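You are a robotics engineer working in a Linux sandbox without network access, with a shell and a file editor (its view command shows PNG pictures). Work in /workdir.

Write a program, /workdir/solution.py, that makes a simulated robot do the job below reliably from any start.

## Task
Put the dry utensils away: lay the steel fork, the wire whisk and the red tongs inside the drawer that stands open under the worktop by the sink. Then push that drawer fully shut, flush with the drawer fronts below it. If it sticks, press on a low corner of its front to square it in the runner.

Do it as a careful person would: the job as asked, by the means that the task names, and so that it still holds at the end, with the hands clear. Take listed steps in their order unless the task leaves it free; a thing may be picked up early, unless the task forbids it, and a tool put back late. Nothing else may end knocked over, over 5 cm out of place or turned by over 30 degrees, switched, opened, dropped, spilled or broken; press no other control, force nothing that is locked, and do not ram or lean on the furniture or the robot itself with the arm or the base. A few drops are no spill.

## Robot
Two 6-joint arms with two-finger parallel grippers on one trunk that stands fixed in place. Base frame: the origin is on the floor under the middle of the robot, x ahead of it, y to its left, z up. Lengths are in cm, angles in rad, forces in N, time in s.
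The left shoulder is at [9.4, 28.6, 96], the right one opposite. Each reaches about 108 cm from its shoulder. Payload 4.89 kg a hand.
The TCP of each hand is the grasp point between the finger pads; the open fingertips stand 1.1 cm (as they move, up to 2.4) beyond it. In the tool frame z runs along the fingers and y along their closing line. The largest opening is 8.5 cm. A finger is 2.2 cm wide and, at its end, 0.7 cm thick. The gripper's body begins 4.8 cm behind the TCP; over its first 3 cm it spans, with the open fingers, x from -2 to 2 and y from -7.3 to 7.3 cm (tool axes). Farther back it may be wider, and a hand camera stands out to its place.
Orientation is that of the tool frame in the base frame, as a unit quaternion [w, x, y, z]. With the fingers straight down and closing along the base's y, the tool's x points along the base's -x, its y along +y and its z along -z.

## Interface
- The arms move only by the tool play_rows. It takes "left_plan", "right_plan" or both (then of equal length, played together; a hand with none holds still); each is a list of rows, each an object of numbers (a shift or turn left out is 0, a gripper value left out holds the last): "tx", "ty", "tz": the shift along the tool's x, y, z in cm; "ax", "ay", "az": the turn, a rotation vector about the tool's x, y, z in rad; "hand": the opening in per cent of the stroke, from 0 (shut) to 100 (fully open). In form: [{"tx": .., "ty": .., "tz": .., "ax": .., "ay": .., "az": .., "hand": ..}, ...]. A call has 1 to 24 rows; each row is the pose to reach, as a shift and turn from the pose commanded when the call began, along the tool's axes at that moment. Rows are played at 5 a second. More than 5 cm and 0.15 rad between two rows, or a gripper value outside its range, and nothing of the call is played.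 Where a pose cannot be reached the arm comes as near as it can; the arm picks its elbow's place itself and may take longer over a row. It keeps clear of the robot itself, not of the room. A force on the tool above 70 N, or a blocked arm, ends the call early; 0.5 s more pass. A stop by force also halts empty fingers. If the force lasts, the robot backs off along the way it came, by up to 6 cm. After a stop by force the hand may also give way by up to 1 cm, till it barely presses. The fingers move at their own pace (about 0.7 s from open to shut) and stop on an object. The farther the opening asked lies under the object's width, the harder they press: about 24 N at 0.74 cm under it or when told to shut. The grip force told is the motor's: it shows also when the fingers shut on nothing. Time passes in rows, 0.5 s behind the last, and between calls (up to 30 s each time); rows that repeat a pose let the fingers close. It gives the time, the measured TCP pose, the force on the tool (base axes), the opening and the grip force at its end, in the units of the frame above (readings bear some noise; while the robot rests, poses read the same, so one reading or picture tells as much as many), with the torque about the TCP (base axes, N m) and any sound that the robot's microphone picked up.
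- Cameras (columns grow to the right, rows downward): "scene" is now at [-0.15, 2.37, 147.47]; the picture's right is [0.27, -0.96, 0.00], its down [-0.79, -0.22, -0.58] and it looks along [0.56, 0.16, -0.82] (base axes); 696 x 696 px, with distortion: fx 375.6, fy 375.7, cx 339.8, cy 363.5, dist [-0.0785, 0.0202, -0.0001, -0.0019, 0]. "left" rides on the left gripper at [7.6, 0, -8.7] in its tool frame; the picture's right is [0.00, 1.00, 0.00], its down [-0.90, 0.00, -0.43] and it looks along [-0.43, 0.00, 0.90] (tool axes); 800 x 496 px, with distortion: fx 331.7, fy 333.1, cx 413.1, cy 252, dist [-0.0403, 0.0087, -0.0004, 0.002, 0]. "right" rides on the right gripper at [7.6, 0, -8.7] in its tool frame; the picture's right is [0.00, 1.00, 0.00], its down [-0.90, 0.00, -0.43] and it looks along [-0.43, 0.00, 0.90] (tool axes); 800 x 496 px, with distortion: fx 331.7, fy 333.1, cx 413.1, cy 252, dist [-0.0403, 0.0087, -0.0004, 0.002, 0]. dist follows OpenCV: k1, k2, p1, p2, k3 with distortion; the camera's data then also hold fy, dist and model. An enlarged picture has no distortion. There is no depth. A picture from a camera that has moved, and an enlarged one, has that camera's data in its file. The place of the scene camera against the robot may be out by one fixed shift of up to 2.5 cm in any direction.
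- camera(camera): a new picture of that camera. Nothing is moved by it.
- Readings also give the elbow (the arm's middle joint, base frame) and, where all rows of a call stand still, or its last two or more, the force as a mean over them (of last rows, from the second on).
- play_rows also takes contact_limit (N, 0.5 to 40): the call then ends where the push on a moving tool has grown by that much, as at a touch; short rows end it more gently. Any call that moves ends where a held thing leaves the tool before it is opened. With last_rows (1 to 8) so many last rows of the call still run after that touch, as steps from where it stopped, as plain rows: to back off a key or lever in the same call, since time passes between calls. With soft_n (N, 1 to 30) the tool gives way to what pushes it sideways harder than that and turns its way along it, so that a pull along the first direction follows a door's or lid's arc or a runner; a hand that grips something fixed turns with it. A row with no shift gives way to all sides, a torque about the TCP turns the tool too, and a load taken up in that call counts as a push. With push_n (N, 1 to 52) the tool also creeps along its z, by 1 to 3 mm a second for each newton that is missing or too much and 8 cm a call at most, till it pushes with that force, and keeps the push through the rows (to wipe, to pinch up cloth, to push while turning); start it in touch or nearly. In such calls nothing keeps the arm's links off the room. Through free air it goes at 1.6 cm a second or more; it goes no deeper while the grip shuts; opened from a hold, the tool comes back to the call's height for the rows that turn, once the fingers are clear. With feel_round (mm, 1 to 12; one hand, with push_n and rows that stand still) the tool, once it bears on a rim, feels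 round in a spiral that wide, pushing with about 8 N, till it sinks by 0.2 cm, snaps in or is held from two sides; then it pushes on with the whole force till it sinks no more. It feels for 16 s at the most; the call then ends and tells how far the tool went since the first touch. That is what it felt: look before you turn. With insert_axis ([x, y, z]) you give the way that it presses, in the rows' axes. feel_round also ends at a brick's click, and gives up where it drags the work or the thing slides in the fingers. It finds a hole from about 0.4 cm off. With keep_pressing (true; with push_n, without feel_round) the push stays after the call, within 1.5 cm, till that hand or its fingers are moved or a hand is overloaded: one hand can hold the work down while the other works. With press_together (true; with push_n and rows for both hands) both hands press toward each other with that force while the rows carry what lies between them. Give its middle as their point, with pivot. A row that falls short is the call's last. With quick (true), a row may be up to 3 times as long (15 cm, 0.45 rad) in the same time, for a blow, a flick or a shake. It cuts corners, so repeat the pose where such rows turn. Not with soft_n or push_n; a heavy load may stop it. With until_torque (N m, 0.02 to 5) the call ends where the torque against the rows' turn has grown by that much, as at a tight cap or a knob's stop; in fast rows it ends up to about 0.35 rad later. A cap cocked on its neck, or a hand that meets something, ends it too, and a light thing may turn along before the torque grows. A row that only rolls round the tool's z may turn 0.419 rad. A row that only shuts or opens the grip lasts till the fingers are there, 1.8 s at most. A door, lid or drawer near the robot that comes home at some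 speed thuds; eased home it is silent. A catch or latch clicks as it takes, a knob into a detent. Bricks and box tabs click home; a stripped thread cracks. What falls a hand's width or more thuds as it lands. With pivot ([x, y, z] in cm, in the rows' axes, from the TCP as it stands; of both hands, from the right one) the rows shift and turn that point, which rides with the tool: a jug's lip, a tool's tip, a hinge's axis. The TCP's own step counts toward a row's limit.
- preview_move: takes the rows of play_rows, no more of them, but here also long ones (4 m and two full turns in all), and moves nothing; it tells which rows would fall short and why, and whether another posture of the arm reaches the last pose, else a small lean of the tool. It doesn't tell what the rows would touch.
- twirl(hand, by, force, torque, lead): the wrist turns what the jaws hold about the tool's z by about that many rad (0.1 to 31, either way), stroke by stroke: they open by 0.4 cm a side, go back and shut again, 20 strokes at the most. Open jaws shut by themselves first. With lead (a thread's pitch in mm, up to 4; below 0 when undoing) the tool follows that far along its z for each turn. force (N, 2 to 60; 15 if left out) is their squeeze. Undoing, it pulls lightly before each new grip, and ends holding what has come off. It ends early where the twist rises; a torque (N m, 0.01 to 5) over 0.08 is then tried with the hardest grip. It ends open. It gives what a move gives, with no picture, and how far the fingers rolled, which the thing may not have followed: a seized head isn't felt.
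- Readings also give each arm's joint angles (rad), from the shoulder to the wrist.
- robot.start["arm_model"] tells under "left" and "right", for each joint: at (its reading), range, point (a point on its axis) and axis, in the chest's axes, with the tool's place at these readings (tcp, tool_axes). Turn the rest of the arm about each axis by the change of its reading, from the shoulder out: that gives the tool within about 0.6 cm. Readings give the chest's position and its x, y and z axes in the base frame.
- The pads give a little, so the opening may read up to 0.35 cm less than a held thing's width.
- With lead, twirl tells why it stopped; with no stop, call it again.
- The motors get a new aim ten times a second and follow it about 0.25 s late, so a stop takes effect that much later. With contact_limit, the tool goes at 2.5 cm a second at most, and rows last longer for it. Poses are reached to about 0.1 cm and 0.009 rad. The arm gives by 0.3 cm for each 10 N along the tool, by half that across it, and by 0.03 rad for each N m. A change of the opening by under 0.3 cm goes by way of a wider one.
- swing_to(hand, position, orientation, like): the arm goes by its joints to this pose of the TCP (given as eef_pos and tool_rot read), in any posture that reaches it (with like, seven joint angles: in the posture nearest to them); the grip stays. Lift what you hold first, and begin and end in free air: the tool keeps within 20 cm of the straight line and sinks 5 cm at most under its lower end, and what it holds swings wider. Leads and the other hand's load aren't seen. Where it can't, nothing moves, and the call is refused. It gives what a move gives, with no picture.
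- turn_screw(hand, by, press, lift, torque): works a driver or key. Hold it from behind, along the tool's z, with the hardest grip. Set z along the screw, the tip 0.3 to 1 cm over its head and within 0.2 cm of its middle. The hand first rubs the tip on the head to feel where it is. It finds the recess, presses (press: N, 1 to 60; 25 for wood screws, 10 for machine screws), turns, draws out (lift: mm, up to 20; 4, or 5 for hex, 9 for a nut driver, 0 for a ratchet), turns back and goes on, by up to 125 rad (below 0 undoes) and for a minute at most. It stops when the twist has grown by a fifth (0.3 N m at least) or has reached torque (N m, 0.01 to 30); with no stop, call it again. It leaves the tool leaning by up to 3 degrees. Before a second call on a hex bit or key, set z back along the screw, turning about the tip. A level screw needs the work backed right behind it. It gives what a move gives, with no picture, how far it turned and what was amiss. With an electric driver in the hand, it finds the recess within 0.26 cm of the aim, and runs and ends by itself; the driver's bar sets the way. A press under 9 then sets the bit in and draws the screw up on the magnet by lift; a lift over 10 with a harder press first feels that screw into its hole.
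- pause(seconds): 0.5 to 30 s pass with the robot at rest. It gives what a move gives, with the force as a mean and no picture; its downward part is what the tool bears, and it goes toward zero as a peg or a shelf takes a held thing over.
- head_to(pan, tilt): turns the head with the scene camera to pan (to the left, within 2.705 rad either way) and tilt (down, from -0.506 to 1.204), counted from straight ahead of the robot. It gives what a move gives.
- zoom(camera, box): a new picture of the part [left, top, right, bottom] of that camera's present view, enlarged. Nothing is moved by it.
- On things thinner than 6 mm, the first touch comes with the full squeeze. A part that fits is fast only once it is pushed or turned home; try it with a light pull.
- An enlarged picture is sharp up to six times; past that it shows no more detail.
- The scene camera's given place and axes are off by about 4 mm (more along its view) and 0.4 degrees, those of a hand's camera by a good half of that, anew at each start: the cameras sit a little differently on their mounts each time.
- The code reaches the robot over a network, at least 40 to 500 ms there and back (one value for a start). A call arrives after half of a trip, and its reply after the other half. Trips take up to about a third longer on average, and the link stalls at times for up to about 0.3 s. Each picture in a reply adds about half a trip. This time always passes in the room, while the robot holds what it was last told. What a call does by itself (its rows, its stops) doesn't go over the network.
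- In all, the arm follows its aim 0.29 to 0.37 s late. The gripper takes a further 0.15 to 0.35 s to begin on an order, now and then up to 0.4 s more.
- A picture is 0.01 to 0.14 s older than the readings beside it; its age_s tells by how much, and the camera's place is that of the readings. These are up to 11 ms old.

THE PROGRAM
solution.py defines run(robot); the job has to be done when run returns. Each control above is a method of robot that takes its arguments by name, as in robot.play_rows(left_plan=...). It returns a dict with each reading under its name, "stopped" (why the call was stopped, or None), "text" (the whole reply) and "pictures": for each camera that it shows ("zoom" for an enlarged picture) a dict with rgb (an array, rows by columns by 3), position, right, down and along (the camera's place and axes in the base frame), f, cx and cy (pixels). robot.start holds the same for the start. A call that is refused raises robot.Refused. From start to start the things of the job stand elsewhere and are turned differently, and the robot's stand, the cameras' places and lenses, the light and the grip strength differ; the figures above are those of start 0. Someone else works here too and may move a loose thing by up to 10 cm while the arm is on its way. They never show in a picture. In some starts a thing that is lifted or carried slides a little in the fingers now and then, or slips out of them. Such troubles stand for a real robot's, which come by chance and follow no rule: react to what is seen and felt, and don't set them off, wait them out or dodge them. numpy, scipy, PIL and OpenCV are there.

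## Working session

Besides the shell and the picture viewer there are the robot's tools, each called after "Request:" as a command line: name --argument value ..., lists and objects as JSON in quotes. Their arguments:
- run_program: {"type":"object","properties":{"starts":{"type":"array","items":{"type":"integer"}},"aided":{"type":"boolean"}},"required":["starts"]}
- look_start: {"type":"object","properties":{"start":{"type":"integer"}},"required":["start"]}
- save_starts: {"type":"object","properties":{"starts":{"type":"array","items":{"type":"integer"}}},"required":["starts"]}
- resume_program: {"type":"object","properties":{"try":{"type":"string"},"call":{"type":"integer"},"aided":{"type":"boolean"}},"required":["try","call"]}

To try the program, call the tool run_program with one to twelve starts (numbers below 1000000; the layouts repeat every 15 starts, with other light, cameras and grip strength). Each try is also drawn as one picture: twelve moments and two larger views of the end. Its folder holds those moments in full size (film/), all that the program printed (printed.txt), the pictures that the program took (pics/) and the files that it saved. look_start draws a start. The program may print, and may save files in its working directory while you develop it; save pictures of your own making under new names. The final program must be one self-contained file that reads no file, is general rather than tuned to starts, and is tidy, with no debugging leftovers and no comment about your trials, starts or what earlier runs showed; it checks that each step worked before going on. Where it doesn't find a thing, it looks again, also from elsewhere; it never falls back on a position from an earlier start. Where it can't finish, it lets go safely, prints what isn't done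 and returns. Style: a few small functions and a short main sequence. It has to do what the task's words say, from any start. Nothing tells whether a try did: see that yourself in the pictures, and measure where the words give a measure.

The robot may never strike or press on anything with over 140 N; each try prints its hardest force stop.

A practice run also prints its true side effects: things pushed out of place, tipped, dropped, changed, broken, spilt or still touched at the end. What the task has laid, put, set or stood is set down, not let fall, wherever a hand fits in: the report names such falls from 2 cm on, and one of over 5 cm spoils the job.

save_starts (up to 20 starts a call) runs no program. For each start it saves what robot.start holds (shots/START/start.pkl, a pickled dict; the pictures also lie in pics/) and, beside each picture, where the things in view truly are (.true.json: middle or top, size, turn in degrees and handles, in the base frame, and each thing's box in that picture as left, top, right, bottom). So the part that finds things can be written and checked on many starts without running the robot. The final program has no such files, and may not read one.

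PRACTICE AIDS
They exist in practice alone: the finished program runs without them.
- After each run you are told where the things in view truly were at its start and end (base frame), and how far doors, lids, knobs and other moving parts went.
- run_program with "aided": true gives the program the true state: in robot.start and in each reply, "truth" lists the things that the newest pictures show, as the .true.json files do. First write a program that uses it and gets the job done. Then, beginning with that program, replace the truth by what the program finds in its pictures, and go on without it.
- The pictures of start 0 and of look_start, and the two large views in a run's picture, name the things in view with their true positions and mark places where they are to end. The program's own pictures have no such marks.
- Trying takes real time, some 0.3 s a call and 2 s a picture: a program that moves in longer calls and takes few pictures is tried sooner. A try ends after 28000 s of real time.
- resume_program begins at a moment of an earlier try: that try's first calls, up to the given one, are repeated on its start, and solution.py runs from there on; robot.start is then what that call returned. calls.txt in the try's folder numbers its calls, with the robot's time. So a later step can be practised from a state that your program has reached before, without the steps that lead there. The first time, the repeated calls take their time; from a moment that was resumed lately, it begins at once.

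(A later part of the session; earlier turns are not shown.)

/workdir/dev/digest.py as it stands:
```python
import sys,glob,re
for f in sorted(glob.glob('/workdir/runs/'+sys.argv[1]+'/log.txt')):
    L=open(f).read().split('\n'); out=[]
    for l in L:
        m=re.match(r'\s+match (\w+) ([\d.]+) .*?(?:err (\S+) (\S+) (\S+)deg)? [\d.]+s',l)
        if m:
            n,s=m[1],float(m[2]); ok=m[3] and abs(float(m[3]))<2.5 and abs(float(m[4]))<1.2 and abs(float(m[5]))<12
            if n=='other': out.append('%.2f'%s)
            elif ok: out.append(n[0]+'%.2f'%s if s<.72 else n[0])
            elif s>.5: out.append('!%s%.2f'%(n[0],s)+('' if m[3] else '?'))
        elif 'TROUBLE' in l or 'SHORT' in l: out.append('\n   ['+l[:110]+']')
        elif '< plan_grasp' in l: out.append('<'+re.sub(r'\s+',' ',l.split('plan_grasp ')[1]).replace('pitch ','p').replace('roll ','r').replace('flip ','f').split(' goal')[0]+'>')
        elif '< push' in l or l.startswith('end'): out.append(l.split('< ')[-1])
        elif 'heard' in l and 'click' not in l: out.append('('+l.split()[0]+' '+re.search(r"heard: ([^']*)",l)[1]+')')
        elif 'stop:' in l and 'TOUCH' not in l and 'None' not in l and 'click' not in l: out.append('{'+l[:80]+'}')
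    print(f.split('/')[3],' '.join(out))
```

Request:
run_program --starts '[107,108,115,118,105,114]' --aided true

```text
start 107: the program ran to its end; ended at 918 s after 376 calls; force stops 0; side effects: none; picture: runs/020_start107/film.png
truly, at the start (base frame, cm): fork middle [77.4, 28.1, 92.1], turned -42.0 degrees; top sink drawer inside top [80.4, -2.8, 76.8], turned -45.0 degrees; whisk middle [94.5, -9.0, 93.7], turned -67.0 degrees; tongs middle [67.0, 28.6, 92.5], turned 129.0 degrees; top sink drawer middle [75.7, -7.5, 78.7], slid to 30.0 (shut 0.0, open 47.5); sponge middle [79.2, 48.1, 92.6]
truly, at the end (base frame, cm): fork middle [94.1, 7.6, 77.8], turned -40.0 degrees; whisk middle [97.3, 1.6, 79.2], turned -48.0 degrees; tongs middle [89.1, 15.0, 78.2], turned 135.0 degrees; top sink drawer middle [97.0, 13.7, 78.7], slid to -0.0 (shut 0.0, open 47.5); second sink drawer middle [97.0, 13.7, 64.1], slid to -0.0 (shut 0.0, open 47.5)
truly, parts that move: top sink drawer slides from 0 (shut) to 475 (open) mm: 300 at the start, 0 to 300.1 on the way, -0 at the end; second sink drawer slides from 0 (shut) to 475 (open) mm: 0 at the start, 0 to 0 on the way, -0 at the end; third sink drawer slides from 0 (shut) to 475 (open) mm: 0 at the start, 0 to 0 on the way, 0 at the end
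Looking again, because forced drop.
Looking again, because a finger met something beside the fork.
Looking again, because a finger met something beside the fork.
Looking again, because a finger met something beside the fork.
Looking again, because a finger met something beside the fork.
Looking again, because a finger met something beside the fork.
Looking again, because a finger met something beside the fork.
Looking again, because the left hand was held up: stopped in row 7 (left hand): the force on the tool changed by as much as was asked; the commanded pose now lies on the row's line, as far along as the tool got.
Looking again, because the fork did not come down in the hand.
Looking again, because the fork did not come down in the hand.
Looking again, because the fork did not come down in the hand.
The drawer is shut.

start 108: the program ran to its end; ended at 312 s after 172 calls; force stops 0; side effects: none; picture: runs/020_start108/film.png
truly, at the start (base frame, cm): fork middle [86.5, -4.9, 92.1], turned 70.0 degrees; top sink drawer inside top [64.9, -28.9, 76.8], turned -90.0 degrees; whisk middle [72.7, -41.7, 93.7], turned -71.0 degrees; tongs middle [76.2, -1.0, 92.5], turned 90.0 degrees; top sink drawer middle [58.2, -28.9, 78.7], slid to 30.0 (shut 0.0, open 47.5)
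truly, at the end (base frame, cm): fork middle [51.6, -17.0, 77.6], turned 89.0 degrees; top sink drawer inside top [64.9, -28.9, 76.8], turned -90.0 degrees; whisk middle [49.6, -37.0, 79.4], turned -90.0 degrees; tongs middle [53.0, -33.6, 78.2], turned 87.0 degrees; top sink drawer middle [58.3, -28.9, 78.7], slid to 29.99 (shut 0.0, open 47.5)
truly, parts that move: top sink drawer slides from 0 (shut) to 475 (open) mm: 300 at the start, 299.9 to 300 on the way, 299.9 at the end; second sink drawer slides from 0 (shut) to 475 (open) mm: 0 at the start, 0 to 0 on the way, 0 at the end
Looking again, because forced drop.
Looking again, because a finger met something beside the fork.
Not done: the fork is not in the drawer.
Not done: the drawer is not shut.

start 115: the program ran to its end; ended at 228 s after 110 calls; force stops 0; side effects: none; picture: runs/020_start115/film.png
truly, at the start (base frame, cm): fork middle [76.4, 29.8, 92.1], turned 135.0 degrees; top sink drawer inside top [80.4, -2.8, 76.8], turned -45.0 degrees; whisk middle [84.4, -3.5, 93.7], turned 139.0 degrees; tongs middle [75.9, 23.1, 92.5], turned -44.0 degrees; top sink drawer middle [75.7, -7.5, 78.7], slid to 30.0 (shut 0.0, open 47.5)
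truly, at the end (base frame, cm): fork middle [82.6, 18.9, 77.8], turned 90.0 degrees; whisk middle [95.5, 2.5, 79.4], turned 136.0 degrees; tongs middle [101.5, 6.4, 78.2], turned -46.0 degrees; top sink drawer middle [96.9, 13.8, 78.7], slid to -0.0 (shut 0.0, open 47.5); second sink drawer middle [96.9, 13.8, 64.1], slid to 0.0 (shut 0.0, open 47.5)
truly, parts that move: top sink drawer slides from 0 (shut) to 475 (open) mm: 300 at the start, 0 to 300 on the way, -0 at the end; second sink drawer slides from 0 (shut) to 475 (open) mm: 0 at the start, 0 to 0 on the way, 0 at the end; third sink drawer slides from 0 (shut) to 475 (open) mm: 0 at the start, 0 to 0 on the way, 0 at the end
Looking again, because the left hand was held up: stopped in row 3 (left hand): the held thing left the tool; the commanded pose is now the measured one.
The drawer is shut.

start 118: the program ran to its end; ended at 241 s after 116 calls; force stops 0; side effects: none; picture: runs/020_start118/film.png
truly, at the start (base frame, cm): fork middle [85.0, 3.1, 92.1], turned 98.0 degrees; top sink drawer inside top [59.9, -23.9, 76.8], turned -90.0 degrees; whisk middle [72.2, -33.1, 93.7], turned 88.0 degrees; tongs middle [71.4, -0.5, 92.5], turned 101.0 degrees; top sink drawer middle [53.3, -23.9, 78.7], slid to 30.0 (shut 0.0, open 47.5)
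truly, at the end (base frame, cm): fork middle [77.2, -9.6, 77.8], turned 135.0 degrees; whisk middle [74.7, -31.9, 79.4], turned 91.0 degrees; tongs middle [81.4, -32.4, 78.2], turned -90.0 degrees; top sink drawer middle [83.3, -23.9, 78.7], slid to -0.0 (shut 0.0, open 47.5); second sink drawer middle [83.3, -23.9, 64.1], slid to -0.0 (shut 0.0, open 47.5)
truly, parts that move: top sink drawer slides from 0 (shut) to 475 (open) mm: 300 at the start, -0 to 300 on the way, -0 at the end; second sink drawer slides from 0 (shut) to 475 (open) mm: 0 at the start, 0 to 0 on the way, -0 at the end; third sink drawer slides from 0 (shut) to 475 (open) mm: 0 at the start, 0 to 0 on the way, 0 at the end
Looking again, because forced drop.
The drawer is shut.

start 105: the program ran to its end; ended at 369 s after 167 calls; force stops 0; side effects: none; picture: runs/020_start105/film.png
truly, at the start (base frame, cm): fork middle [55.6, 54.2, 92.1], turned 126.0 degrees; top sink drawer inside top [59.2, 18.4, 76.8], turned -45.0 degrees; whisk middle [64.2, 22.7, 93.7], turned 173.0 degrees; tongs middle [41.7, 39.7, 92.5], turned -33.0 degrees; top sink drawer middle [54.5, 13.7, 78.7], slid to 30.0 (shut 0.0, open 47.5); dish rack middle [89.8, 37.5, 97.3], turned -45.0 degrees; sponge middle [58.0, 69.3, 92.6]; dish brush middle [74.2, 67.2, 93.0], turned 25.0 degrees
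truly, at the end (base frame, cm): fork middle [61.8, 40.5, 77.8], turned 89.0 degrees; whisk middle [75.5, 23.5, 79.4], turned 135.0 degrees; tongs middle [81.5, 28.1, 78.2], turned -43.0 degrees; top sink drawer middle [75.7, 35.0, 78.7], slid to -0.0 (shut 0.0, open 47.5); second sink drawer middle [75.7, 35.0, 64.1], slid to -0.0 (shut 0.0, open 47.5)
truly, parts that move: top sink drawer slides from 0 (shut) to 475 (open) mm: 300 at the start, 0 to 300 on the way, -0 at the end; second sink drawer slides from 0 (shut) to 475 (open) mm: 0 at the start, 0 to 0 on the way, -0 at the end; third sink drawer slides from 0 (shut) to 475 (open) mm: 0 at the start, 0 to 0 on the way, 0 at the end
Looking again, because the fork is not seen where it lay.
Looking again, because the left hand was held up: stopped in row 1 (left hand): the held thing left the tool; the commanded pose is now the measured one.
Looking again, because the left hand was held up: stopped in row 9 (left hand): the held thing left the tool; the commanded pose is now the measured one.
Looking again, because the tongs has moved between the fingers.
The drawer is shut.

start 114: the program ran to its end; ended at 172 s after 91 calls; force stops 0; side effects: none; picture: runs/020_start114/film.png
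truly, at the start (base frame, cm): fork middle [71.1, 35.1, 92.1], turned 128.0 degrees; top sink drawer inside top [80.4, -2.8, 76.8], turned -45.0 degrees; whisk middle [87.1, -5.8, 93.7], turned -55.0 degrees; tongs middle [65.8, 23.9, 92.5], turned 159.0 degrees; top sink drawer middle [75.7, -7.5, 78.7], slid to 30.0 (shut 0.0, open 47.5); sponge middle [79.2, 48.1, 92.6]
truly, at the end (base frame, cm): fork middle [61.2, -3.1, 77.8], turned 90.0 degrees; top sink drawer inside top [80.4, -2.8, 76.8], turned -45.0 degrees; whisk middle [75.5, -19.2, 79.4], turned -46.0 degrees; tongs middle [65.8, 23.9, 92.5], turned 159.0 degrees; top sink drawer middle [75.7, -7.5, 78.7], slid to 30.0 (shut 0.0, open 47.5)
truly, parts that move: top sink drawer slides from 0 (shut) to 475 (open) mm: 300 at the start, 300 to 300 on the way, 300 at the end; second sink drawer slides from 0 (shut) to 475 (open) mm: 0 at the start, 0 to 0 on the way, 0 at the end
Looking again, because the fork has moved between the fingers.
Looking again, because forced drop.
Looking again, because there is no clear way for the left hand.
Leaving out a view, because there is no clear way for the left hand.
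Leaving out a view, because there is no clear way for the left hand.
Leaving out a view, because there is no clear way for the left hand.
Leaving out a view, because there is no clear way for the left hand.
Leaving out a view, because there is no clear way for the left hand.
Leaving out a view, because there is no clear way for the left hand.
Leaving out a view, because there is no clear way for the left hand.
Leaving out a view, because there is no clear way for the left hand.
Leaving out a view, because there is no clear way for the left hand.
Leaving out a view, because there is no clear way for the left hand.
Leaving out a view, because there is no clear way for the left hand.
Leaving out a view, because there is no clear way for the left hand.
Leaving out a view, because there is no clear way for the left hand.
Leaving out a view, because there is no clear way for the left hand.
Leaving out a view, because there is no clear way for the left hand.
Leaving out a view, because there is no clear way for the left hand.
Leaving out a view, because there is no clear way for the left hand.
Leaving out a view, because there is no clear way for the left hand.
Leaving out a view, because there is no clear way for the left hand.
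Leaving out a view, because there is no clear way for the left hand.
Leaving out a view, because there is no clear way for the left hand.
Leaving out a view, because there is no clear way for the left hand.
Leaving out a view, because there is no clear way for the left hand.
Leaving out a view, because there is no clear way for the left hand.
Not done: the tongs is not in the drawer.
Not done: the drawer is not shut.
```

```bash
cd /workdir/dev; cp main.py ../solution.py; python digest.py '020*'
```

```text
020_start105 0.86 0.95 0.98 w t0.66 f t0.65 <left at -1.3 f3 p0 r0 o3.2> f f0.53 f <left at -1.3 f0 p0 r0 o3.2> f f f {44 t=91   stop: row 1 (left hand): the held thing left the tool [] [array([-26.6} f <left at -1.3 f3 p0 r0 o2.0> f f f f <left at -4.0 f3 p0 r0 o5.2> w w w0.67 {83 t=176   stop: row 9 (left hand): the held thing left the tool [] [array([ 12.} 
   [83 < lay TROUBLE the left hand was held up: stopped in row 9 (left hand): the held thing left the tool; the co] f w <right at -4.0 f0 p0 r0 o5.2> w w w w <left at -1.0 f0 p0 r0 o7.0> t t !t1.05 
   [125 < take TROUBLE the tongs has moved between the fingers] t <left at -1.0 f3 p0 r0 o5.8> t t t t push 0.00 end 167 368.5
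020_start107 0.81 0.90 0.93 w t f <left at -1.3 f0 p0 r0 o3.2> f f f 
   [25 TROUBLE forced drop fork [-24.9  14.5  98.5   0.   -0.    0.1]] f <left at 5.8 f0 p-12 r-6 o4.8> f f 
   [42 < take TROUBLE a finger met something beside the fork] f <left at 5.8 f3 p-12 r-6 o3.6> f f 
   [55 < take TROUBLE a finger met something beside the fork] !f0.51 !f0.51 !f0.54 f <left at 5.8 f0 p-12 r-6 o4.8> f f 
   [79 < take TROUBLE a finger met something beside the fork] !f0.52 !f0.53 f <left at 5.8 f3 p-12 r-6 o3.6> f f 
   [102 < take TROUBLE a finger met something beside the fork] !f0.53 !f0.57 f <left at 0.7 f0 p0 r-35 o3.1> !f0.70 <left at -6.5 f0 p0 r0 o2.2> f0.66 <left at 5.8 f0 p-12 r-6 o4.8> f f 
   [130 < take TROUBLE a finger met something beside the fork] f <left at 0.7 f0 p0 r-25 o1.9> !f0.83 f 
   [143 < take TROUBLE a finger met something beside the fork] f <left at 0.7 f3 p-12 r-25 o3.1> f f f 
   [174 < lay TROUBLE the left hand was held up: stopped in row 7 (left hand): the force on the tool changed by as] f <right at -4.0 f3 p0 r18 o5.2> w w w w <left at -1.0 f3 p12 r0 o7.0> t <left at -1.0 f3 p0 r0 o7.0> t t t t f f0.67 t w !f0.55 <left at 0.7 f0 p0 r0 o3.1> f f f 
   [262 < lay TROUBLE the fork did not come down in the hand] f <left at -1.3 f3 p0 r0 o2.0> f f f 
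   [293 < lay TROUBLE the fork did not come down in the hand] f <left at 0.7 f0 p0 r0 o3.1> f f f 
   [324 < lay TROUBLE the fork did not come down in the hand] f f0.70 t w !f0.57 <left at -1.3 f3 p0 r0 o2.0> f f f f push -0.00 end 376 917.9
020_start108 0.76 0.96 0.99 w t f f <right at -1.3 f3 p-12 r0 o3.2> f f f 
   [26 TROUBLE forced drop fork [-18.2  13.5  98.8   0.1   0.2  -0.4]] f0.53 f0.71 f <right at -6.5 f0 p0 r0 o3.4> f0.63 f0.68 
   [47 < take TROUBLE a finger met something beside the fork] f0.53 f f <right at -6.5 f3 p0 r0 o2.2> f f f f0.40 f0.48 !f0.60 !f0.53 <right at -4.0 f0 p0 r0 o5.2> w w w w <right at -1.0 f3 p-12 r0 o7.0> t t t t !f0.53 t w !f0.58 t w !f0.54 t w end 172 311.4
020_start114 0.78 0.90 0.97 w t f <left at -1.3 f0 p0 r0 o3.2> f f !f0.56 
   [22 < take TROUBLE the fork has moved between the fingers] f <left at -1.3 f3 p0 r0 o3.2> f f f 
   [40 TROUBLE forced drop fork [-20.   15.1  98.7   0.    0.   -0.3]] f <left at -6.5 f0 p25 r0 o3.4> f f f f <left at -4.0 f3 p-12 r0 o5.2> w w w w <left at -1.0 f0 p12 r0 o7.0> end 91 172.2
020_start115 0.85 0.93 0.99 t0.61 w !f0.52 t f <left at -1.3 f3 p0 r0 o3.2> f f f {25 t=45   stop: row 3 (left hand): the held thing left the tool [] [array([-24.5} f <left at -1.3 f3 p0 r0 o3.2> f f f f <right at -4.0 f3 p0 r-12 o5.2> w w w w <left at -1.0 f0 p-12 r0 o7.0> t t t t push 0.01 end 110 227.5
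020_start118 0.85 0.92 0.98 w t f <left at -1.3 f3 p12 r0 o3.2> f f f 
   [25 TROUBLE forced drop fork [-23.7  14.2 101.8   0.1  -0.2   0.5]] f <left at -6.5 f3 p12 r12 o2.2> f f f f <right at -4.0 f0 p0 r-12 o5.2> w w w w <right at -1.0 f0 p0 r0 o7.0> t0.71 t t t push 0.02 end 116 240.8
```

```bash
cd /workdir; ls; ls dev; wc -l dev/main.py; sed -n 1,330p dev/main.py
```

```text
dev
pics
runs
shots
solution.py
start0
tab.py
L.pkl
R.pkl
R2.pkl
R3_main.pkl
R3_v2.pkl
R3_v3.pkl
__pycache__
core.py
data.py
digest.py
ev.py
ev2.py
ev3.py
idx.pkl
kit.py
kit2.py
kit3.py
kit4.py
learn.py
lib.py
look.py
main.py
main_v0.py
main_v1.py
main_v2.py
marks.py
room.py
shape.py
show.py
show2.py
sight.py
sim.py
sim2.py
skills.py
sol_drop.py
sol_wrap.py
sweep.py
t1.py
t10.py
t11.py
t12.py
t13.py
t14.py
t15.py
t16.py
t17.py
t18.py
t2.py
t3.py
t4.py
t5.py
t6.py
t7.py
t8.py
t9.py
tri.py
util.py
v2.py
v3.py
vision.py
wrap.py
wrap_drop.py
wrap_drop2.py
1027 dev/main.py
"""Lays the fork, the whisk and the tongs in the open drawer by the sink, then pushes it shut."""
import contextlib
import itertools
from dataclasses import dataclass

import cv2
import numpy as np
from numpy.lib.stride_tricks import sliding_window_view
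from scipy.ndimage import maximum_filter
from scipy.spatial.transform import Rotation

# The kitchen frame has its origin on the floor under the worktop's front edge, in the middle of
# the drawer: x runs along the edge to the right, y into the cupboard, z up. Lengths are in cm.
WORKTOP, WORKTOP_UNDERSIDE, OVERHANG, WORKTOP_END = 91.0, 88.0, 4.0, 33.0
FLOOR, RIM, INNER, OUTER = 76.8, 84.4, 25.65, 26.85      # the drawer's box: heights, half widths
FRONT_LOW, FRONT_TOP, FRONT_HALF, FRONT_THICK = 73.5, 86.8, 29.8, 1.8
BAR_HEIGHT, BAR_HALF, BAR_STAND = 80.5, 10.0, 3.8        # the drawer's handle
RACK_X, RACK_Y, RACK_HEIGHT = 21.0, 16.0, 12.5           # the dish rack: half sides, height

UPPER_ARM, FOREARM, WRIST_SIDE, WRIST_LINK, HAND_LENGTH = 42.5, 39.2, 13.3, 10.0, 24.2
ROBOT_BODY = [[-13, 16, -56, 56, 70, 80], [-5, 3, -3, 3, 80, 140], [-10, 6, -8, 8, 140, 160]]
FULL_OPENING, EMPTY_GRIP = 8.5, 0.25
FINGERS_DOWN = np.diag([-1.0, 1.0, -1.0])
UP = np.array([0.0, 0.0, 1.0])
AHEAD, RAISE = np.eye(6)[1:3]                            # changes of a pose: toward the cupboard, upward

SURE_FIT, GOOD_FIT, FAIR_FIT = 0.75, 0.62, 0.55          # scores: beyond doubt, found, found where expected
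VIEWPOINTS = ((0, 0), (-20, -8), (20, -8))               # where to look from, beside the place looked at


@dataclass(frozen=True)
class Utensil:
    """Sizes along the utensil's own x, which runs from its middle toward its head."""
    name: str
    profile: tuple      # (x, half width, height of the centre line)
    grips: tuple        # where it may be held, the balance point first
    squeezed: float     # its greatest width in the fingers
    play: float         # the least room to leave between it and the open fingers, both sides together
    roll_cost: float    # how badly it takes a hand that leans across it
    spot: tuple         # where its middle should come to lie in the drawer

    def line(self, xs, share=1.0, beside=0.0):
        """Points on its outline, on a share of it, or beside it."""
        x, half, height = np.transpose(self.profile)
        return np.column_stack([xs, share * np.interp(xs, x, half) + beside, np.interp(xs, x, height)])

    def balls(self, places):
        """Balls [x, y, z, radius] that cover it where it lies at these places."""
        x, half, height = self.line(np.linspace(self.profile[0][0], self.profile[-1][0], 15)).T
        centres = places[..., None, :3] + x[:, None] * level(places[..., None, 3]) + np.outer(height, UP)
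        return with_radii(centres, half)


FORK = Utensil('fork', ((-9.6, 0.55, 0.3), (-5, 0.5, 0.8), (1, 0.35, 1.1), (4.3, 1.2, 0.4), (7, 1.2, 0.6),
                        (9.8, 1.15, 2.0)), (-1.3, 0.7, -3.8, -6.5, 5.8), 2.4, 1.2, 12.0, (-15.5, -12))
WHISK = Utensil('whisk', ((-13, 1.05, 1.05), (-2.2, 1.05, 1.8), (-1, 0.55, 1.9), (2, 1.0, 2.1), (7, 2.25, 2.45),
                          (10, 2.65, 2.65), (12.5, 2.2, 2.8), (14.3, 0.8, 2.95)),
                (-4, -6, -8, -10.5), 2.0, 1.9, 3.0, (8, -14))
TONGS = Utensil('tongs', ((-13.6, 0.8, 1.5), (-10.5, 1.0, 1.5), (13.2, 3.5, 1.5)),
                (-1, -3, 1, -6, -8.5), 1.3, 1.8, 6.0, (7, -9))
UTENSILS = (FORK, WHISK, TONGS)


class Trouble(Exception):
    """A step did not work; the text says why."""


# ---------------------------------------------------------------- geometry
# A pose of a hand is [x, y, z, lean about x, lean about y, yaw]. A place of a thing or a frame is
# [x, y, z of what it lies on, heading]. An area is [x0, x1, y0, y1, z].

def wrap(angle):
    return (angle + np.pi) % (2 * np.pi) - np.pi


def unit(v):
    return v / np.maximum(np.linalg.norm(v, axis=-1, keepdims=True), 1e-9)


def level(angle):
    """The level unit vector with this heading."""
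    return np.stack([np.cos(angle), np.sin(angle), np.zeros_like(angle)], -1)


def turn(angle):
    return Rotation.from_rotvec(np.multiply.outer(angle, UP)).as_matrix()


def same_place(a, b):
    return np.linalg.norm(a[:3] - b[:3]) < 2 and abs(wrap(a[3] - b[3])) < 0.2


def from_frame(frame, points):
    return points @ turn(frame[3]).T + frame[:3]


def into_frame(frame, points):
    return (points - frame[:3]) @ turn(frame[3])


def tool_axes(pose):
    return Rotation.from_rotvec(pose[..., 3:] * [1, 1, 0]).as_matrix() @ turn(pose[..., 5]) @ FINGERS_DOWN


def pose_from(position, axes):
    lean = unit(np.cross(-UP, axes[:, 2])) * np.arccos(np.clip(-axes[2, 2], -1, 1))
    upright = Rotation.from_rotvec(-lean).as_matrix() @ axes @ FINGERS_DOWN
    return np.array([*position, *lean[:2], np.arctan2(upright[1, 0], upright[0, 0])])


def backed_off(pose, by):
    return np.concatenate([pose[..., :3] - by * tool_axes(pose)[..., 2], pose[..., 3:]], -1)


def raised_to(pose, height):
    return pose + RAISE * max(height - pose[2], 0)


def steps(start, goal, shift, rotation):
    count = max(np.linalg.norm(goal[:3] - start[:3]) / shift, np.linalg.norm(goal[3:] - start[3:]) / rotation)
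    return np.linspace(start, goal, int(count) + 2)[1:]


def tip_length(opening):
    """How far the fingertips stand beyond the TCP."""
    return np.interp(opening, [0, 2, 3.5, 5, 7, 8.5], [2.35, 2.37, 2.28, 2.09, 1.63, 1.1])


def fingertips(opening):
    return np.array([[x, y * (opening / 2 + 0.7), tip_length(opening)] for x in (-1.1, 1.1) for y in (-1, 1)])


def hand_balls(opening):
    """Balls in the tool frame that cover the hand above its fingertips, the lowest two first."""
    gap = opening / 2
    finger = [(gap + 0.4, tip_length(opening) - 1.6, 0.9), (gap + 1, -1.5, 1.3), (gap + 2.2, -3.5, 1.6),
              (5.4, -6.5, 1.9)]
    return np.array([(0, side * y, z, r) for y, z, r in finger for side in (-1, 1)]
                    + [(0, 0, -z, 4.3) for z in (11, 15, 19, 23, 27)] + [(8.4, 0, -10.4, 2.2), (-4.3, 0, -10.5, 2.4)])


def hand_outlines(opening):
    """Corners in the tool frame of the parts of the hand that its own camera sees."""
    gap, tip = opening / 2, tip_length(opening)
    pad = [(gap - 0.25, tip + 0.3), (gap + 1.1, tip + 0.3), (gap - 0.25, tip - 4.2), (gap + 1.7, tip - 4.2)]
    link = [(gap - 0.3, tip - 3.6), (gap + 2.6, tip - 3.6), (7.6, -6.2), (1.2, -7)]
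    palm = [(0, -4.3), (4, -4.3), (0, -7), (4, -7)]
    return np.array([[(x, side * y, z) for x in (-1.4, 1.4) for y, z in part]
                     for side in (-1, 1) for part in (pad, link, palm)])


def with_radii(centres, radii):
    return np.concatenate([centres, np.broadcast_to(radii, centres.shape[:-1])[..., None]], -1)


def gap_to_boxes(balls, boxes, frame=np.zeros(4)):
    """Least distance of each set of balls to boxes [x0, x1, y0, y1, z0, z1] that stand in a frame."""
    points, boxes = into_frame(frame, balls[..., :3])[..., None, :], np.array(boxes, float)
    out = np.maximum(boxes[:, 0::2] - points, points - boxes[:, 1::2])
    distance = np.linalg.norm(np.maximum(out, 0), axis=-1) + np.minimum(out.max(-1), 0)
    return (distance - balls[..., 3:]).min((-1, -2))


def gap_to_balls(balls, others):
    distance = np.linalg.norm(balls[..., None, :3] - others[:, :3], axis=-1)
    return (distance - balls[..., 3:] - others[:, 3]).min((-1, -2))


# ---------------------------------------------------------------- what things look like
# A pattern is a list of parts that must all fit. A part is an array of marks [x, y, z, direction,
# weights]; the weights ask for an edge in that direction, for any texture, and for colour.

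EDGE, TEXTURE, COLOUR = np.eye(3)


def marks(weights, *lines, spacing=0.8, slant=None):
    """Marks along polylines; with slant, they ask for edges that spread from the x axis at that angle."""
    rows = []
    for line in lines:
        for a, b in zip(np.array(line), np.array(line[1:])):
            count = max(round(np.linalg.norm(b - a) / spacing), 1)
            direction = np.arctan2(*(b - a)[1::-1]) if slant is None else slant * np.sign(a[1])
            rows += [[*(a + (b - a) * (k + 0.5) / count), direction] for k in range(count)]
    return np.hstack([rows, np.tile(weights / len(rows), (len(rows), 1))])


def mirrored(part, flip=(1, -1)):
    return part * [*flip, 1, -1, 1, 1, 1]


def both_sides(*parts):
    half = np.vstack(parts) * [1, 1, 1, 1, 0.5, 0.5, 0.5]
    return np.vstack([half, mirrored(half)])


def bare_beside(thing, xs):
    return marks(-0.3 * TEXTURE, thing.line(xs, beside=1.3), spacing=1.2)


def of_steel(thing, parts):
    """The parts, each also asking for no colour along its stretch of the centre line."""
    stretches = [part[part[:, 4] > 0, 0] for part in parts]
    return [np.vstack([part, marks(-COLOUR, thing.line([xs.min(), xs.max()], 0))])
            for part, xs in zip(parts, stretches)]


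def fork_pattern():
    line = FORK.line
    shoulder = marks(1.7 * EDGE, line([1.8, 4]), spacing=0.4, slant=np.pi / 4)
    return [both_sides(marks(1.1 * EDGE, line([-9.3, -5], 0.8)), bare_beside(FORK, [-9, -5]),
                       marks(-0.6 * EDGE, line([-12, -10.2], 0.8))),
            both_sides(marks(1.1 * EDGE, line([-4, 1.2], 0.8)), bare_beside(FORK, [-4, 1])),
            shoulder, mirrored(shoulder),
            both_sides(marks(0.7 * EDGE + 0.4 * TEXTURE, line([5.4, 7, 9.4]), line([5.4, 7, 9.4], 0.33)),
                       bare_beside(FORK, [5, 9]), marks(-0.6 * EDGE, line([10.6, 12.4], 0.6)))]


def whisk_pattern():
    line = WHISK.line
    return [both_sides(marks(1.3 * EDGE, line([-12.4, -2.8]), line([-12.4, -2.8], 0.6), spacing=1.2),
                       marks(0.4 * EDGE, [(-13.1, 0, 1.2), (-13.1, 0.6, 1.2)], [(-2, 0, 2.2), (-2, 0.5, 2.2)]),
                       bare_beside(WHISK, [-12.4, -2.8]), marks(-0.4 * EDGE, line([-15.5, -13.5]))),
            both_sides(marks(1.2 * EDGE, line([-1, 2, 4], 0.5)), bare_beside(WHISK, [-1, 2, 4])),
            both_sides(marks(2.4 * EDGE, line([1, 2, 7]), line([1, 2, 7], 0.6), slant=np.pi / 4)),
            both_sides(marks(1.3 * EDGE, line([5, 7, 10, 12], 0.85), line([5, 7, 10, 12], 0.3)),
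                       bare_beside(WHISK, [5, 7, 10, 12.5])),
            both_sides(marks(1.6 * EDGE, line([11.5, 12.5, 14], 0.9), line([11.5, 12.5, 14], 0.5), slant=-np.pi / 4))]


def tongs_pattern():
    line = TONGS.line
    arm = np.vstack([marks(COLOUR, line([-10.6, 3.4], beside=-0.2)),
                     marks(-0.4 * COLOUR, line([4.2, 7.4], beside=-0.2)),
                     marks(-0.5 * COLOUR, line([-10, 3], beside=1.7), spacing=1.5)])
    tips = both_sides(marks(COLOUR, line([8.3, 13.2], beside=-0.2)),
                      marks(-0.5 * COLOUR, line([8, 13], 0.2), line([14, 15.5])))
    return [arm, mirrored(arm), tips]


def drawer_pattern():
    """Seen at the height of its rim, from the middle of its face."""
    top, bar = FRONT_TOP - RIM, BAR_HEIGHT - RIM
    side = marks(EDGE, *([(x, 3, 0), (x, 20, 0)] for x in (INNER, OUTER)), spacing=2)
    front = marks(EDGE, *([(0, y, top), (FRONT_HALF, y, top)] for y in (0, FRONT_THICK)),
                  [(0, 3, 0), (INNER, 3, 0)], spacing=3)
    handle = marks(EDGE, *([(-BAR_HALF, y - BAR_STAND, bar), (BAR_HALF, y - BAR_STAND, bar)] for y in (-0.5, 0.5)),
                   spacing=2)
    return [side, mirrored(side, (-1, 1)), front, mirrored(front, (-1, 1)), handle]


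def worktop_edge_pattern():
    return [marks(EDGE, *([(x, 0, z - RIM), (x + 25, 0, z - RIM)] for z in (WORKTOP, WORKTOP_UNDERSIDE)), spacing=2)
            for x in (-25, 0)]


def rack_pattern():
    """Its upper rim."""
    x, y = RACK_X - 0.3, RACK_Y - 0.3
    side, front = (marks(EDGE, line, spacing=1.5) for line in ([(x, 2 - y, 0), (x, y - 2, 0)],
                                                               [(2 - x, -y, 0), (x - 2, -y, 0)]))
    return [side, mirrored(side, (-1, 1)), front, mirrored(front)]


PATTERNS = {FORK: of_steel(FORK, fork_pattern()), WHISK: of_steel(WHISK, whisk_pattern()), TONGS: tongs_pattern()}


# ---------------------------------------------------------------- finding patterns in pictures

class Picture:
    """A camera's picture, placed in the kitchen frame; outlines are of what hides parts of it."""

    def __init__(self, data, base, outlines=()):
        self.data, self.rgb = data, data['rgb']
        self.eye = from_frame(base, data['position'])
        self.axes = turn(base[3]) @ np.column_stack([data[name] for name in ('right', 'down', 'along')])
        self.clear = np.ones(self.rgb.shape[:2], np.float32)
        for outline in outlines:
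            cv2.fillConvexPoly(self.clear, cv2.convexHull(self.pixels(outline).astype(np.int32)), 0)

    def pixels(self, points):
        data, seen = self.data, (points - self.eye) @ self.axes
        x, y = np.moveaxis(np.clip(seen[..., :2] / np.maximum(seen[..., 2:], 0.1), -2, 2), -1, 0)
        k1, k2, p1, p2, k3 = data.get('dist', np.zeros(5))
        r2 = x * x + y * y
        radial = 1 + r2 * (k1 + r2 * (k2 + r2 * k3))
        x, y = x * radial + 2 * p1 * x * y + p2 * (r2 + 2 * x * x), y * radial + 2 * p2 * x * y + p1 * (r2 + 2 * y * y)
        return np.float32(np.stack([data['cx'] + data['f'] * x, data['cy'] + data.get('fy', data['f']) * y], -1))


class Layer:
    """What a picture shows just above a level surface: red is its colour, or with steel, any hue is."""

    def __init__(self, picture, z, steel=False, in_sight=None):
        self.picture, self.z, self.in_sight = picture, z, in_sight
        self.faint = 0.028 if steel else 0.012
        tint = np.log(np.float32(picture.rgb) + 8)
        tint -= tint.mean(-1, keepdims=True)
        tint -= np.median(tint[::8, ::8], (0, 1))
        grey = cv2.cvtColor(picture.rgb, cv2.COLOR_RGB2GRAY)
        shade = np.log(np.float32(grey) + 30)
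        if steel:
            size = 2 * min(int(2.35 * picture.data['f'] / (picture.eye[2] - z)), 100) + 1
            shade -= np.log(np.float32(cv2.medianBlur(grey, size)) + 30)
        down, across = np.gradient(cv2.GaussianBlur(shade, (0, 0), 0.7))
        colour = np.ptp(tint, axis=-1) if steel else tint[..., 0] - tint[..., 1:].max(-1)
        self.features = np.dstack([across**2, across * down, down**2, np.clip((colour - 0.5) / 0.4, 0, 1)])

    def in_view(self, points):
        clear = cv2.remap(self.picture.clear, self.picture.pixels(points), None, cv2.INTER_NEAREST)
        return clear * self.in_sight(points) if self.in_sight else clear

    def shown(self, pattern, place):
        """As much of the pattern as is in view when it lies at this place."""
        parts = []
        for part in pattern:
            seen = self.in_view(from_frame(place, part[None, :, :3]))[0] > 0
            share = np.maximum(part[seen, 4:], 0).sum() / np.maximum(part[:, 4:], 0).sum()
            if share > 0.35:
                parts.append(np.hstack([part[seen, :4], part[seen, 4:] / share]))
        return parts or pattern

    def maps(self, features, points):
        """Over a level grid of points: edge direction (as a doubled angle), texture, colour, and what is in view."""
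        pixels = self.picture.pixels(points)
        uu, uv, vv, colour = cv2.split(cv2.remap(features, pixels, None, cv2.INTER_LINEAR))
        by_y, by_x = np.gradient(pixels, axis=(0, 1))
        u, v = np.moveaxis(by_x + 1j * by_y, -1, 0)
        total = uu * abs(u)**2 + 2 * uv * (u * v.conj()).real + vv * abs(v)**2
        texture = (uu + vv) / (uu + vv + self.faint**2)
        edge = -(uu * u * u + 2 * uv * u * v + vv * v * v) / (total + 1e-9) * texture
```

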